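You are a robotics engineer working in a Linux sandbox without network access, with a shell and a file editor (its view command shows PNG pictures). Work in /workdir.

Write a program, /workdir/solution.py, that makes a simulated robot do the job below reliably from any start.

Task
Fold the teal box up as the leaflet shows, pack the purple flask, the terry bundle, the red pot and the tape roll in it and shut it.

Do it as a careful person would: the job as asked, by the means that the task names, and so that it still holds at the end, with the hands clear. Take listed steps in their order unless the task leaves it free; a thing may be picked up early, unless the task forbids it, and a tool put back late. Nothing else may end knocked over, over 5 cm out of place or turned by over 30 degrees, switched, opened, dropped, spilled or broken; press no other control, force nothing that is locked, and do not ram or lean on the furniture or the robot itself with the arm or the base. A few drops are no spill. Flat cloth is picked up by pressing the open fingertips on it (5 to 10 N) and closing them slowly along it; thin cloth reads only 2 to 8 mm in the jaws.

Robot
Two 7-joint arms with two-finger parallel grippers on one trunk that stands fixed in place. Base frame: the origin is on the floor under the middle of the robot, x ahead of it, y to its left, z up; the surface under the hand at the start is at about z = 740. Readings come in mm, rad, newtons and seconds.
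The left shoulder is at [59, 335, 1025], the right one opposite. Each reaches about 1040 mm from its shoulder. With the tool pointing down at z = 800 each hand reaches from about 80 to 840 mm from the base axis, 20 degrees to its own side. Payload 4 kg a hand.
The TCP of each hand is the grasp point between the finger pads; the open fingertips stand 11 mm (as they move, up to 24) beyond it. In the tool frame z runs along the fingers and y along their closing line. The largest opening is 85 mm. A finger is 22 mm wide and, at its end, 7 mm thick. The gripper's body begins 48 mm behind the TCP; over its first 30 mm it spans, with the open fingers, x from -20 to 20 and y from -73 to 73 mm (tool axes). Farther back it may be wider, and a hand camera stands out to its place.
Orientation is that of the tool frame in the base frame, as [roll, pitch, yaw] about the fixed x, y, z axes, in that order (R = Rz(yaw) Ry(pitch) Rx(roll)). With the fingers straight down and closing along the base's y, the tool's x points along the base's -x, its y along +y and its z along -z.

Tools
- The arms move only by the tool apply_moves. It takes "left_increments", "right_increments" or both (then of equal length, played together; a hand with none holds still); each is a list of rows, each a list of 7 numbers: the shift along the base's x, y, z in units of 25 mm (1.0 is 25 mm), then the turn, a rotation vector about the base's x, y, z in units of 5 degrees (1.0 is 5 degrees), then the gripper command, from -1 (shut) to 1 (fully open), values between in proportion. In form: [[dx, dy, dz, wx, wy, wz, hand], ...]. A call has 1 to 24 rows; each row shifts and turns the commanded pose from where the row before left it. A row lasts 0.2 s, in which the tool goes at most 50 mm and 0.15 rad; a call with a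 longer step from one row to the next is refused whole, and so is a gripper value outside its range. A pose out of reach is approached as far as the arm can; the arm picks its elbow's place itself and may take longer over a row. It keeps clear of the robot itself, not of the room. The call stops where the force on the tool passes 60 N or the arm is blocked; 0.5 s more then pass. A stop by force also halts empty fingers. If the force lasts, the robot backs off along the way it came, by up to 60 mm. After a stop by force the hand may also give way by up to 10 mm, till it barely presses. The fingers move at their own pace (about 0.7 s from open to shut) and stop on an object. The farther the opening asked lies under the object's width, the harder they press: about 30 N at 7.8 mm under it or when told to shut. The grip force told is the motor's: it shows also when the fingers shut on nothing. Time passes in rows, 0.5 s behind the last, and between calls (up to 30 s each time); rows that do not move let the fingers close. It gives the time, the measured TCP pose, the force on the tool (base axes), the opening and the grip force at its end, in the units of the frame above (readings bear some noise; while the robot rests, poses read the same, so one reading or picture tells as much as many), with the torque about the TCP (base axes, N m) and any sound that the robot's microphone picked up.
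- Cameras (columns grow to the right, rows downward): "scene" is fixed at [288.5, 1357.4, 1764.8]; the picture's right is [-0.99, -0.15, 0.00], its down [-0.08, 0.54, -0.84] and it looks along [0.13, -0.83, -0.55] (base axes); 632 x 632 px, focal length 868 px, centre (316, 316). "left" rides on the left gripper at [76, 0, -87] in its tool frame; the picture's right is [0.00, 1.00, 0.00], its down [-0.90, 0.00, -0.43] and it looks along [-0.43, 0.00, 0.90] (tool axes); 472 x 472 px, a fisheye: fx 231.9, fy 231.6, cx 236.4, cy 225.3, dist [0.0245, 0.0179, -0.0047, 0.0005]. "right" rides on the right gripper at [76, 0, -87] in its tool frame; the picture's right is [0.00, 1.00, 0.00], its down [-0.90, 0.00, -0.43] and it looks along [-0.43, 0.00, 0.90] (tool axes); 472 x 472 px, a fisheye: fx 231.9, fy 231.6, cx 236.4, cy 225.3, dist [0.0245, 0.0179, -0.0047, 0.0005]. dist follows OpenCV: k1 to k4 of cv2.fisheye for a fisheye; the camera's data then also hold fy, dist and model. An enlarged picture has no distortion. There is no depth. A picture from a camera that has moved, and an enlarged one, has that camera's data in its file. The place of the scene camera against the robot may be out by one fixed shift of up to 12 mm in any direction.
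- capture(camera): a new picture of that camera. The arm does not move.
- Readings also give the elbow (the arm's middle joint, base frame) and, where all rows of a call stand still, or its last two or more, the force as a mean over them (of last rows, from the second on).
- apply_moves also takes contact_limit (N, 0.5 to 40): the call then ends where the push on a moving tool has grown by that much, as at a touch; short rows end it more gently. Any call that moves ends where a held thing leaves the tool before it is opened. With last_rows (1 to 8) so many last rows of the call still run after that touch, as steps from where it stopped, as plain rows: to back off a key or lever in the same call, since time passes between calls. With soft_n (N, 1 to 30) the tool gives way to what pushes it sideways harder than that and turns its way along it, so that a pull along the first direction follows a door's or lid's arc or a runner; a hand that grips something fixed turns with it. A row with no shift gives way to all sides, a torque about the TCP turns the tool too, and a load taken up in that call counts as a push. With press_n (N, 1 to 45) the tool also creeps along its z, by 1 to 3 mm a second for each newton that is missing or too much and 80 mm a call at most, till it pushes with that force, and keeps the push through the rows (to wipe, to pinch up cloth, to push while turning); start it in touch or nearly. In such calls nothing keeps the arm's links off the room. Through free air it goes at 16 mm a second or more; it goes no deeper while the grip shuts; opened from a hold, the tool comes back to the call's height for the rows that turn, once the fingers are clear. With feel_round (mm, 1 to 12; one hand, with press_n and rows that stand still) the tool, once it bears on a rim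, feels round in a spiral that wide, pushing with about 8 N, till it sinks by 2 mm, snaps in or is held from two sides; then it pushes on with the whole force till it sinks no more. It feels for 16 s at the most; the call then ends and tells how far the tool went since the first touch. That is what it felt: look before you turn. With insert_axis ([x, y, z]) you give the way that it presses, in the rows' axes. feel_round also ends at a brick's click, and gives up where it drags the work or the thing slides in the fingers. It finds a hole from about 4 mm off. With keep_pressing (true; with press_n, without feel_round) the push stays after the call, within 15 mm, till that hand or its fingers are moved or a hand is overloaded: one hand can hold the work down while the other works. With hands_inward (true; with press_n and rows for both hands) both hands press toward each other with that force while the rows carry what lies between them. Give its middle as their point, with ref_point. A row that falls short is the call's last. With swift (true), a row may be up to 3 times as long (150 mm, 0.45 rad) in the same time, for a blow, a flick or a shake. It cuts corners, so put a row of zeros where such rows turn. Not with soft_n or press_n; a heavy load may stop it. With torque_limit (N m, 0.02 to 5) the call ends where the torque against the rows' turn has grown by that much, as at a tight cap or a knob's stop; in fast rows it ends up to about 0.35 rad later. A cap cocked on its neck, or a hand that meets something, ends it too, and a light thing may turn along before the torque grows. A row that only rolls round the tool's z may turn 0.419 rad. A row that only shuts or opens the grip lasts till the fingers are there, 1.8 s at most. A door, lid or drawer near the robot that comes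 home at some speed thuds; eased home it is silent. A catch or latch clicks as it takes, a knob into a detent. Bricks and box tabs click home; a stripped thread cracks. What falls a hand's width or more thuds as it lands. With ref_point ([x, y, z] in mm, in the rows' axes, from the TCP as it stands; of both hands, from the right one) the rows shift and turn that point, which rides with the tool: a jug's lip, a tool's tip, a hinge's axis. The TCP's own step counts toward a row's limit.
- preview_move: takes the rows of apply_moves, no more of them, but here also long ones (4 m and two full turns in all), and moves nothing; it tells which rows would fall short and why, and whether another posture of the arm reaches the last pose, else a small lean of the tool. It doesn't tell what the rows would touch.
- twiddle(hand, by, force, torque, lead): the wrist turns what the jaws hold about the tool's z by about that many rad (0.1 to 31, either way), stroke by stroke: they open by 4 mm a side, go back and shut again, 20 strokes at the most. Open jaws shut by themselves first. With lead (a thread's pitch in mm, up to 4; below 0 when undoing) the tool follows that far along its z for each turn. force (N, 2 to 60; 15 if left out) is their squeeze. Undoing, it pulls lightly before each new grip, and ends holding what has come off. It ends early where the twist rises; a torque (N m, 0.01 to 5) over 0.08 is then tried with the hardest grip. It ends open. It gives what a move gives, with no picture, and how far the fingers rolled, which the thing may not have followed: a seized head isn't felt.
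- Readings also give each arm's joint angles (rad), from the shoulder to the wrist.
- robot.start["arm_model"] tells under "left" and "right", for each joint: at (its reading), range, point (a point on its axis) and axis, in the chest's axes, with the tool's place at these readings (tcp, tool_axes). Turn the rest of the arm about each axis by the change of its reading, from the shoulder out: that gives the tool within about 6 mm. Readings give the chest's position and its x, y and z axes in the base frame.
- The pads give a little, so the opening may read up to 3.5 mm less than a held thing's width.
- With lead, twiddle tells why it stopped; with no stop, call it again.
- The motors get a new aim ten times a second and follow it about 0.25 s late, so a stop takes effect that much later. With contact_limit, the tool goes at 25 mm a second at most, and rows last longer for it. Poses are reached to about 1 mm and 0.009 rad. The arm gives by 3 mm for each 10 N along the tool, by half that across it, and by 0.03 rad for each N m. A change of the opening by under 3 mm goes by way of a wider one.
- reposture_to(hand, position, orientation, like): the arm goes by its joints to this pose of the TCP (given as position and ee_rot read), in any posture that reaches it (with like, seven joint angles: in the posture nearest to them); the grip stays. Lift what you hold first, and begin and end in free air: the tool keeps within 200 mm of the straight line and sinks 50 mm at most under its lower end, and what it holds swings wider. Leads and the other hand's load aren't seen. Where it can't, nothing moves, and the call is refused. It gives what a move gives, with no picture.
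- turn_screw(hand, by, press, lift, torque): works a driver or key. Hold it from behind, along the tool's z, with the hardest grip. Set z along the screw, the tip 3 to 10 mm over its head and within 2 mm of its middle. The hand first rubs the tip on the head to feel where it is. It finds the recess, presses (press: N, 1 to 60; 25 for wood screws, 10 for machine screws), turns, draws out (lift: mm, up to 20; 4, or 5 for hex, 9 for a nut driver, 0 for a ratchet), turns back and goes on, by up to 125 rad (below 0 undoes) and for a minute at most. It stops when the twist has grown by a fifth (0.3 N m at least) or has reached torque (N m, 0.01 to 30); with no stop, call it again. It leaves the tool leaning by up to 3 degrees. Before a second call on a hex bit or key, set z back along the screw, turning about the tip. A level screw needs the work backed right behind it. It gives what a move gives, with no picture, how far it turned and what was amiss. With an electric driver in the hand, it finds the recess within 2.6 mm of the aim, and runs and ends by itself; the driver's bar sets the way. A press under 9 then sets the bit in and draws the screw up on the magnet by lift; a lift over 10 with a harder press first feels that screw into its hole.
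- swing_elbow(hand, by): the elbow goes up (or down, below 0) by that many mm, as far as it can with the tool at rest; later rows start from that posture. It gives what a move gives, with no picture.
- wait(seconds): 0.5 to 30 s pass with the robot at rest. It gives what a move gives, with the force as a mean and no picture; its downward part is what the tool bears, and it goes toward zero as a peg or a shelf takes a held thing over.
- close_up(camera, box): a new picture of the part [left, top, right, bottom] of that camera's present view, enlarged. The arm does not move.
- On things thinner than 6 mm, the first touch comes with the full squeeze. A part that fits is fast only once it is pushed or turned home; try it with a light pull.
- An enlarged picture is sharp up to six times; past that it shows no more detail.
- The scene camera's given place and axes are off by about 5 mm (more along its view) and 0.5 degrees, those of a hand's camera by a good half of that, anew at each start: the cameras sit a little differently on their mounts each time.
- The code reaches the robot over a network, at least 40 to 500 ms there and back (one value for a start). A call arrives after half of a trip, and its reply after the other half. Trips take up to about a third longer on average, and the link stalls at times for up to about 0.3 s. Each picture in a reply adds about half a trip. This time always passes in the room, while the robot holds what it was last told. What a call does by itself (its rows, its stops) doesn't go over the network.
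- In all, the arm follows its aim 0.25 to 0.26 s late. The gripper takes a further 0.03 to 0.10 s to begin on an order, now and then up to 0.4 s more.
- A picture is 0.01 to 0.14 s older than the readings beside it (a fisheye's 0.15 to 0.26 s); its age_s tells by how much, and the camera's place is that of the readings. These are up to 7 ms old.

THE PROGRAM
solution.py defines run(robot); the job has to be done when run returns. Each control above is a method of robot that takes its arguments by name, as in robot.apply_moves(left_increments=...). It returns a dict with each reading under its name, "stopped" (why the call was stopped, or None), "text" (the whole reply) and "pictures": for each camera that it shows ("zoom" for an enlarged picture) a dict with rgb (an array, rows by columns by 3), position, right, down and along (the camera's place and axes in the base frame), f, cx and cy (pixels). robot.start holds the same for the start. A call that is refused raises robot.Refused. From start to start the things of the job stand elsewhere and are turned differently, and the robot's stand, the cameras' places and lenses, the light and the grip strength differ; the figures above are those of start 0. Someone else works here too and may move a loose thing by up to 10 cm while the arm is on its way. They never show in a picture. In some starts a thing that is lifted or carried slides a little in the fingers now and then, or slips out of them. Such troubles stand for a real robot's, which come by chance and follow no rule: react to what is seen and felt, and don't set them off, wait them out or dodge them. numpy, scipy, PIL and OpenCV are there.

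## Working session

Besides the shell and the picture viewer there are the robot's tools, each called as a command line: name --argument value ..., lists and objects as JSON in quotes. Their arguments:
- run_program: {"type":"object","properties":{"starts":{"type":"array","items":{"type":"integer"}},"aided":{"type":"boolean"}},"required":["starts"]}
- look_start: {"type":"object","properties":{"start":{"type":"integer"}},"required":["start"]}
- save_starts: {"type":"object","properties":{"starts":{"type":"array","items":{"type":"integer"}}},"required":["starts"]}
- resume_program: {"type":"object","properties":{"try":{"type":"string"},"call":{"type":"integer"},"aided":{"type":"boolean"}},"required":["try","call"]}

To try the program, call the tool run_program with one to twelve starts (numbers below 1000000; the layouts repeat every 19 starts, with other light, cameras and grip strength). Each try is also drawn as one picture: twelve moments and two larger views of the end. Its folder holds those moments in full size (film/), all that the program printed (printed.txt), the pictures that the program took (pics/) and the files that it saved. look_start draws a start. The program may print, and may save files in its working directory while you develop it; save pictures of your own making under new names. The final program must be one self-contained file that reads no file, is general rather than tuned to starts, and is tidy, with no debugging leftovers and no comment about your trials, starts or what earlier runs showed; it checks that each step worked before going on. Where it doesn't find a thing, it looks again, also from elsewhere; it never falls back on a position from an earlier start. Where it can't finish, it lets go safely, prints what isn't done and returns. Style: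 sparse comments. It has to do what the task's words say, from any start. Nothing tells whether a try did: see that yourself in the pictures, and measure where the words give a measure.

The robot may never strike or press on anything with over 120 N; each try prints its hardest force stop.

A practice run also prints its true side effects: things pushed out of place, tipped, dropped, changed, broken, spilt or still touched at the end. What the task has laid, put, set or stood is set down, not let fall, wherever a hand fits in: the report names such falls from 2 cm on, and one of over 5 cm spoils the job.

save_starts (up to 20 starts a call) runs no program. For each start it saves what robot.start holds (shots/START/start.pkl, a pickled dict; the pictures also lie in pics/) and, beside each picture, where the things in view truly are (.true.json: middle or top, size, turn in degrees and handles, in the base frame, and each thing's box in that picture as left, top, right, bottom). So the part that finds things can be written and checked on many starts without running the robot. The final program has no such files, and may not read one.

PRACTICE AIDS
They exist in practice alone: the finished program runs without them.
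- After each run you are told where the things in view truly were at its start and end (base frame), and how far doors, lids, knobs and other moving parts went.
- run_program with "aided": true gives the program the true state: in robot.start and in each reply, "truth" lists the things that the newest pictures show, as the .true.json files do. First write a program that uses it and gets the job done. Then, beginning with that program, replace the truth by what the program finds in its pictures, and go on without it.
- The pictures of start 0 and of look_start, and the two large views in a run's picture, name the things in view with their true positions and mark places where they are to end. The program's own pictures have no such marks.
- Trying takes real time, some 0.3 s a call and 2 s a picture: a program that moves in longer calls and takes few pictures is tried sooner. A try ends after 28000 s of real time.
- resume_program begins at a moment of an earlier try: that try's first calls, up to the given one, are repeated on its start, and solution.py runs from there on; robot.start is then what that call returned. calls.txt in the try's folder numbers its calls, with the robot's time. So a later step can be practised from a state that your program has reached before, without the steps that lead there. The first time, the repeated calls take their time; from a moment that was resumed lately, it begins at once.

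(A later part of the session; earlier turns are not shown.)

```bash
cd /workdir && sed -n 341,680p src/f_job.py; cat src/g_run.py
```

```text
            self.move(left=[astride(64, 13, 27), astride(68, 13, 23)], still=1)
            self.move(left=[astride(72, 15, 19), astride(76, 18, 15)] + [astride(86, z, 0) for z in range(20, 31, 2)], still=1)
            if self.arms.opening('left') < 7.5:
                raise Trouble('the inner wall has not gone in')
            if self.arms.opening('left') < 12:
                self.move(left=self.arms.where('left', self.place), still=1)
                return
        raise Trouble('the inner wall is stuck')

    def press_tabs(self, force):
        """Press on the wall's top and ease the grip, so that the tabs drop into their slots."""
        spot, aside_wall = pose(-55, 84, 57, -90, (-12, 0)), pose(-55, 5, 110, -90, (-12, -10))
        self.withdraw('right', z=100)
        self.move(right=[aside_wall, raised(spot, 100)])
        self.hold('right', spot, force=force)
        for w in (5, 9, 14):
            if not self.arms.clicks:
                self.release('left', w)
        self.withdraw('right', z=110)
        self.move(right=aside_wall)

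    def fold_front(self, attempt):
        if attempt:
            self.review(FRONT_SHAPES)
        if not self.arms.clicks:
            if not self.folds.get('top'):
                self.make_room('front wall')
            self.stand_by(left=90, right=FRONT.holder[3])
            self.hold('right', FRONT.holder)
            self.inspect_front()
            if not self.folds['top']:
                self.raise_front()
            if self.folds['front'] < 80:
                self.roll_front()
            else:
                self.move(left=[astride(64, 130, 40), astride(64, 60, 40), astride(64, 16, 32)], step=12)
            for force in (32, 38, 44):
                self.hold('right', FRONT.holder)
                self.squeeze_front()
                if not self.arms.clicks:
                    self.press_tabs(force)
                if self.arms.clicks:
                    break
            self.release('left', 40)
        self.review((FRONT_ROLLED, FRONT_LATCHED))
        if self.folds['front'] < 80:
            self.arms.clicks = 0
            raise Trouble('the tabs did not stay in their slots')

    def pinch_front(self, grip):
        clear = opened(grip, 32, 70)
        self.move(left=[raised(clear, 140), clear])
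        if self.move(left=opened(grip, 32), touch=12):
            raise Trouble('the fingers met something beside the front wall')
        self.move(left=grip, still=3)
        if not 6 < self.arms.opening('left') < 14:
            raise Trouble('the front wall is not between the fingers')

    def take_tray(self, step, attempt):
        """Hold the box by its front wall, where this step has room, and see how its lid stands."""
        if attempt:
            self.review(any_angle('back', 48))
        self.make_room(step)
        if self.holding.get('left') is not TRAY_GRIP:
            self.stand_by(left=TRAY_GRIP[3], right=None)
            self.pinch_front(TRAY_GRIP)
            self.holding['left'] = TRAY_GRIP
        self.inspect_open_lid('back', 48)

    def inspect_open_lid(self, name, most):
        self.move(right=pose(-50, -330, 250, 60, (0, -15), 50))
        self.confirm('right', any_angle(name, most))
        return self.folds[name]

    def near_lid(self, grip, w, back):
        clear = opened(grip, w, back)
        self.move(right=[raised(clear, clear[2] + 60), clear])

    def pinch_lid(self, grip):
        self.move(right=opened(grip, self.arms.aim['right'][6]), step=15)
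        self.carry_lid([grip], still=3)

    def carry_lid(self, way, **options):
        self.move(right=way, **options)
        if self.arms.opening('right') < 1.5:
            raise Trouble('the card is not between the fingers')

    def let_lid_go(self):
        here = opened(self.arms.where('right', self.place), 50)
        clear = opened(here, 50, 60)
        self.move(right=[here] * 3 + [clear, raised(clear, clear[2] + 60)])

    def raise_back(self, attempt):
        """Tip the box to lift its lid off the table, take the flap and carry it up."""
        self.take_tray('back wall', attempt)
        tip = max(TIP - self.folds['back'], 0)
        back = self.folds['back'] - SAG * tip / TIP
        grip = tipped(pinching('flap', back), tip)
        self.near_lid(grip, 70, 60)
        self.move(left=[tipped(TRAY_GRIP, a) for a in np.linspace(0, tip, 10)], still=2)
        try:
            self.pinch_lid(grip)
        except Trouble:
            self.move(left=[tipped(TRAY_GRIP, a) for a in np.linspace(tip, 0, 10)], right=opened(grip, 70, 60))
            raise
        way = np.linspace((tip, back), (0, 35), 10)
        self.carry_lid([tipped(pinching('flap', b), a) for a, b in way], left=[tipped(TRAY_GRIP, a) for a, _ in way])
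        self.carry_lid([pinching('flap', a) for a in range(40, 91, 5)], still=20)
        self.move(right=[pinching('flap', a) for a in range(85, 34, -5)])
        self.let_lid_go()
        if self.inspect_open_lid('back', 48) < 22:
            raise Trouble('it sank back')

    def fold_in_air(self, name, attempt):
        folded, least = PINCHES[name].folded, PINCHES[name].least
        stays = .68 * (folded[1] - 20)
        self.take_tray(name, attempt)
        if attempt and self.inspect_open_lid(name, stays) >= least:
            return
        start = self.folds['back'], self.folds.get(name, 0)
        self.near_lid(pinching(name, *start), 50, 45)
        self.pinch_lid(pinching(name, *start))
        self.carry_lid([pinching(name, *angles) for angles in np.linspace(start, np.add(folded, (0, 2 * attempt)), 28)], still=1)
        self.arms.wait(12)
        self.move(right=[pinching(name, *angles) for angles in np.linspace(folded, (start[0], stays), 10)])
        self.let_lid_go()
        if self.inspect_open_lid(name, stays) < least:
            raise Trouble(f'it stands at only {self.folds[name]:.0f} degrees')

    # -- packing

    def floor_at(self, spot):
        return 3. * (abs(from_base(self.place, (*spot[:2], 0))[:2]) < 84).all()

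    def best_grip(self, name, spot):
        """The left hand's pose on a thing, in the thing's frame, with most room round it."""
        length, width = THINGS[name][:2]
        others = [discs(other, place) for other, place in self.things.items() if other != name]
        frames = panel_frames(self.place, self.folds)
        card = np.vstack([panel[3] @ frames[n][0].T + frames[n][1] for n, panel in PANELS.items()])
        card = from_base(spot, card[card[:, 2] > TABLE + 12])
        options = []
        for az in np.arange(-360, 361, 180 if length > width else 20) - np.round(spot[2] / 180) * 180:
            if not ROLL_RANGE[0] <= az + spot[2] <= ROLL_RANGE[1]:
                continue
            for tilt, cant, slack in product((0, -10, 10, -20, 20), (0, -8, 8), (24, 12, 8)):
                z = self.floor_at(spot) + 4 + .19 * abs(tilt) + .5 * abs(cant)
                grip = pose(0, 0, z, az, tilt * ray(az) + cant * ray(az + 90), width + slack)
                fingers = to_base(spot, hand_points(grip)[:8])[:, None, :2]
                gaps = [np.linalg.norm(fingers - centres, axis=2).min() - radius for centres, radius in others]
                gap = min(*gaps, hand_gap(grip, card), 12)
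                margin = self.room.pose_margin('left', np.array([spot]), grip)[0]
                awkward = .25 * abs(tilt) + .8 * abs(cant) + .01 * abs(az + spot[2] + 150) - .4 * slack
                options.append((3 * min(margin, 5) + gap + 2 * min(gap, 0) - awkward, grip))
        return max(options, key=lambda option: option[0])[1]

    def spot_thing(self, name):
        """Look for a thing from where the left hand is, then from several places over the table."""
        x, y = self.things.get(name, (480, 200))[:2]
        for station in (None, (min(x, 620), y, 190, -180), (*self.place[:2], 200, -180), (450, 230, 260, -180),
                        (520, 200, 230, -90), (430, 400, 260, -180), (430, -100, 280, -180)):
            if station:
                self.withdraw('left')
                self.arms.move(ORIGIN, left=pose(*station))
            views = self.look('left')
            self.note_things(views)
            spot = find_thing(views, name)
            if spot is not None:
                return find_thing(views, name, self.floor_at(spot), spot) if self.floor_at(spot) else spot
        raise Trouble(f'the {name} is nowhere to be seen')

    def bear(self, name, spot, way, **options):
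        touched = self.arms.move(spot, left=way, **options)
        if self.arms.opening('left') < self.arms.aim['left'][6] + 2.5:
            self.carrying = None
            del self.things[name]
            raise Trouble(f'the {name} has slipped out of the fingers')
        return touched

    def pick(self, name):
        """Lift a thing with the left hand; returns the hand's pose on it, in the thing's frame."""
        length, width, height, _ = THINGS[name]
        self.withdraw('left')
        spot = self.things[name] if name in self.things else self.spot_thing(name)
        for _ in range(4):
            grip = self.best_grip(name, spot)
            self.arms.move(spot, left=[raised(grip, 120), raised(grip, 75)])
            old, spot = spot, self.spot_thing(name)
            symmetry = 1e-3 if length == width else 180 if name == 'terry bundle' else 360
            spot[2] += np.round((old[2] - spot[2]) / symmetry) * symmetry
            if np.hypot(*(spot - old)[:2]) < 15 and abs(spot[2] - old[2]) < 20 and self.arms.where('left')[2] < 90:
                break
        else:
            raise Trouble(f'the {name} keeps moving')
        self.arms.move(spot, left=raised(grip, 58 if self.floor_at(spot) else height + 12))
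        if self.arms.move(spot, left=grip, touch=6):
            raise Trouble(f'the fingers met something beside the {name}')
        grip[6] = width - 16
        self.arms.move(spot, left=grip, still=3)
        if self.arms.opening('left') < grip[6] + 2.5:
            raise Trouble(f'the {name} is not between the fingers')
        self.carrying = name, grip, spot
        self.bear(name, spot, raised(grip, grip[2] + CARRY), step=16)
        return grip

    def set_down(self, name, grip, spot):
        z = 4 + .19 * np.hypot(*grip[4:6]) + self.floor_at(spot)
        self.bear(name, spot, raised(grip, grip[2] + CARRY), step=20)
        self.bear(name, spot, raised(grip, z + 52), step=16)
        self.bear(name, spot, raised(grip, z - 8), touch=4)
        if self.arms.where('left')[2] > z + 16:
            self.bear(name, spot, raised(grip, grip[2] + CARRY), step=16)
            raise Trouble(f'something is in the way of the {name}')
        self.let_go()
        self.things[name] = np.array(spot, float)

    def let_go(self):
        self.release('left', self.arms.opening('left') + 9)
        self.carrying = None
        self.arms.move(ORIGIN, left=raised(self.arms.where('left'), 110), step=16)

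    def put_aside(self, name):
        self.stand_by(right=None)
        grip = self.pick(name)
        spots = np.stack(np.meshgrid(np.arange(self.room.edge + 90, 640, 15), np.arange(200., 341, 14)), -1).reshape(-1, 2)
        gaps = [np.linalg.norm(spots - place[:2], axis=1) for other, place in self.things.items() if other != name]
        merit = np.min(gaps + [np.full(len(spots), 125.)], axis=0) - .05 * np.linalg.norm(spots - (450, 270), axis=1)
        self.set_down(name, grip, (*spots[merit.argmax()], self.arms.where('left')[3] - grip[3]))

    def look_inside(self):
        """The packed things that do not lie in their places."""
        self.withdraw('left')
        self.move(left=pose(0, 30, 150, np.clip(self.arms.where('left', self.place)[3], -180, 90), w=70))
        views = self.locate('left')
        self.note_things(views)
        astray = []
        for name, slot in SLOTS.items():
            spot = to_base(self.place, (*slot[:2], 0))
            found = find_thing(views, name, 3, spot)
            if found is None or np.hypot(*(found - spot)[:2]) > 11:
                astray.append(name)
        return astray

    def pack(self, name, attempt):
        if attempt:
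            self.review()
        if name == next(iter(SLOTS)):
            self.make_room('lid')
        self.stand_by(right=None)
        grip = self.pick(name)
        u, v, yaw = SLOTS[name]
        if name == 'purple flask':
            az = (yaw + grip[3] + 180) % 360 - 180
        else:
            az = 90 if grip[4:6] @ ray(grip[3]) * v < 0 else -90
        self.set_down(name, grip, (*to_base(self.place, (u, v, 0))[:2], self.place[2] + az - grip[3]))
        if name in self.look_inside():
            raise Trouble(f'the {name} is not in its place')

    # -- shutting

    def shut(self, attempt):
        def behind(back, lid, reach, lean, w, force=0.):
            inward = ray(back + lid + 90) * (-1, 1)
            return aside(pose(0, *(lid_point(back, lid, reach) - 1.5 * inward), 0, (0, -lean), w,
                              (0, *(force * inward))), w / 2 + 5)

        def face(v, z, lean=0):
            return pose(0, v + 11, z, -90, (0, lean))

        self.stand_by(left=-180, right=0)
        if self.inspect_lid():
            return
        self.pinch_front(LOW_TRAY_GRIP)
        under = np.clip(self.folds['back'] + self.folds['lid'] - 8, 8, 24)
        self.move(right=[pose(0, -350, 240, 0, (0, -45)), behind(under, 0, 215, 55, 0), behind(under, 0, 150, 55, 0)])
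        self.move(right=[behind(a, np.interp(a, (50, 90), (0, 10)), 150, np.interp(a, (30, 90), (55, 40)), 0) for a in range(25, 91, 5)])
        self.move(right=[behind(90, a, np.interp(a, (10, 40), (150, 70)), 45, np.interp(a, (10, 40), (0, 78)), 2) for a in range(15, 46, 5)]
                  + [behind(90, 45, 70, 48, 78, 3), behind(90, 52, 70, 44, 78, 3)], still=1)
        self.move(left=[opened(LOW_TRAY_GRIP, 26, back) for back in (0, 0, 45)]
                  + [pose(-81, 156, 81, -180, (-43, 0)), pose(-40, 170, 90, -90, (0, 15)), pose(0, 160, 72, -90, (0, 10))])
        self.move(right=[behind(90, a, 70, np.interp(a, (45, 72), (48, 33)), 78, 3) for a in (55, 60, 65, 70, 72)], still=1)
        self.move(left=[face(115, 64), face(90, 60), face(75, 59)], step=6, still=1)
        self.move(right=[behind(90, a, 70, 31, 78, 7) for a in (75, 78, 81)], left=[face(76, 58), face(78, 58), face(80, 58)], still=2)
        self.move(left=[face(100, 62), face(100, 110), face(40, 110, 10), face(40, 85, 10)])
        self.move(left=face(45, 52, 10), right=behind(90, 88, 70, 29, 78, 3), step=4, still=2)
        here = self.arms.where('right', self.place)
        self.move(right=[here + np.r_[0, v, z, [0] * 7] for v, z in ((-10, 15), (-50, 100))])
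        self.move(left=[face(45, 70, 10), face(100, 150, 10)], step=8)
        self.folds.update(LID_SHAPES[-1])
        self.stand_by(right=None)
        if not self.inspect_lid():
            raise Trouble('it has sprung open')

    def inspect_lid(self):
        """Tells whether the lid is shut."""
        self.move(left=[pose(-40, 200, 170, -180), pose(-70, 110, 170, -180)])
        self.locate('left', 'right', shapes=LID_SHAPES)
        return self.folds['back'] + self.folds['lid'] > 174

    def steps(self):
        yield 'look round', self.survey, ()
        for su, which in ((-1, 'near'), (1, 'far')):
            yield f'fold the {which} side', self.fold_side, (('side', su),)
        yield 'fold the back ears', self.fold_ears, (-1,)
        yield 'fold the front ears', self.fold_ears, (1,)
        yield 'fold the front wall', self.fold_front, ()
        yield 'raise the back wall', self.raise_back, ()
        for su, which in ((-1, 'near'), (1, 'far')):
            yield f'fold the {which} wing', self.fold_in_air, (('wing', su),)
        yield 'fold the flap', self.fold_in_air, ('flap',)
        for name in SLOTS:
            yield f'pack the {name}', self.pack, (name,)
        yield 'shut the lid', self.shut, ()

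    def back_off(self):
        """Set down what is carried, let go of the card and take the hands up."""
        if self.carrying:
            with suppress(Trouble):
                self.set_down(*self.carrying)
        if self.carrying:
            self.arms.move(ORIGIN, left=raised(self.arms.where('left'), 0), touch=4)
            self.let_go()
        for hand in sorted(HANDS, key=self.holding.__contains__):
            if self.arms.opening(hand) > 1.5:
                self.release(hand, np.clip(self.arms.opening(hand) + 14, 44, 85))
            if hand in self.arms.stuck:
                with suppress(Trouble):
                    self.withdraw(hand, z=200)
                self.arms.repose(hand, 440, self.arms.shoulder[hand][1], 270)
            self.withdraw(hand)
        self.look()


def persevere(job, title, step, args):
    for attempt in range(5):
        try:
            step(*args, attempt)
            return True
        except Trouble as trouble:
            print(f'Trouble with "{title}": {trouble}')
        for _ in range(2):
            try:
                job.back_off()
                break
            except Trouble as trouble:
                print(f'Trouble in backing off: {trouble}')
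    return False


def run(robot):
    job = Job(robot)
    steps = list(job.steps())
    for done, step in enumerate(steps):
        if not persevere(job, *step):
            print('Not done:', ', '.join(title for title, _, _ in steps[done:]))
            return
    print('The box is folded, packed and shut.')
```

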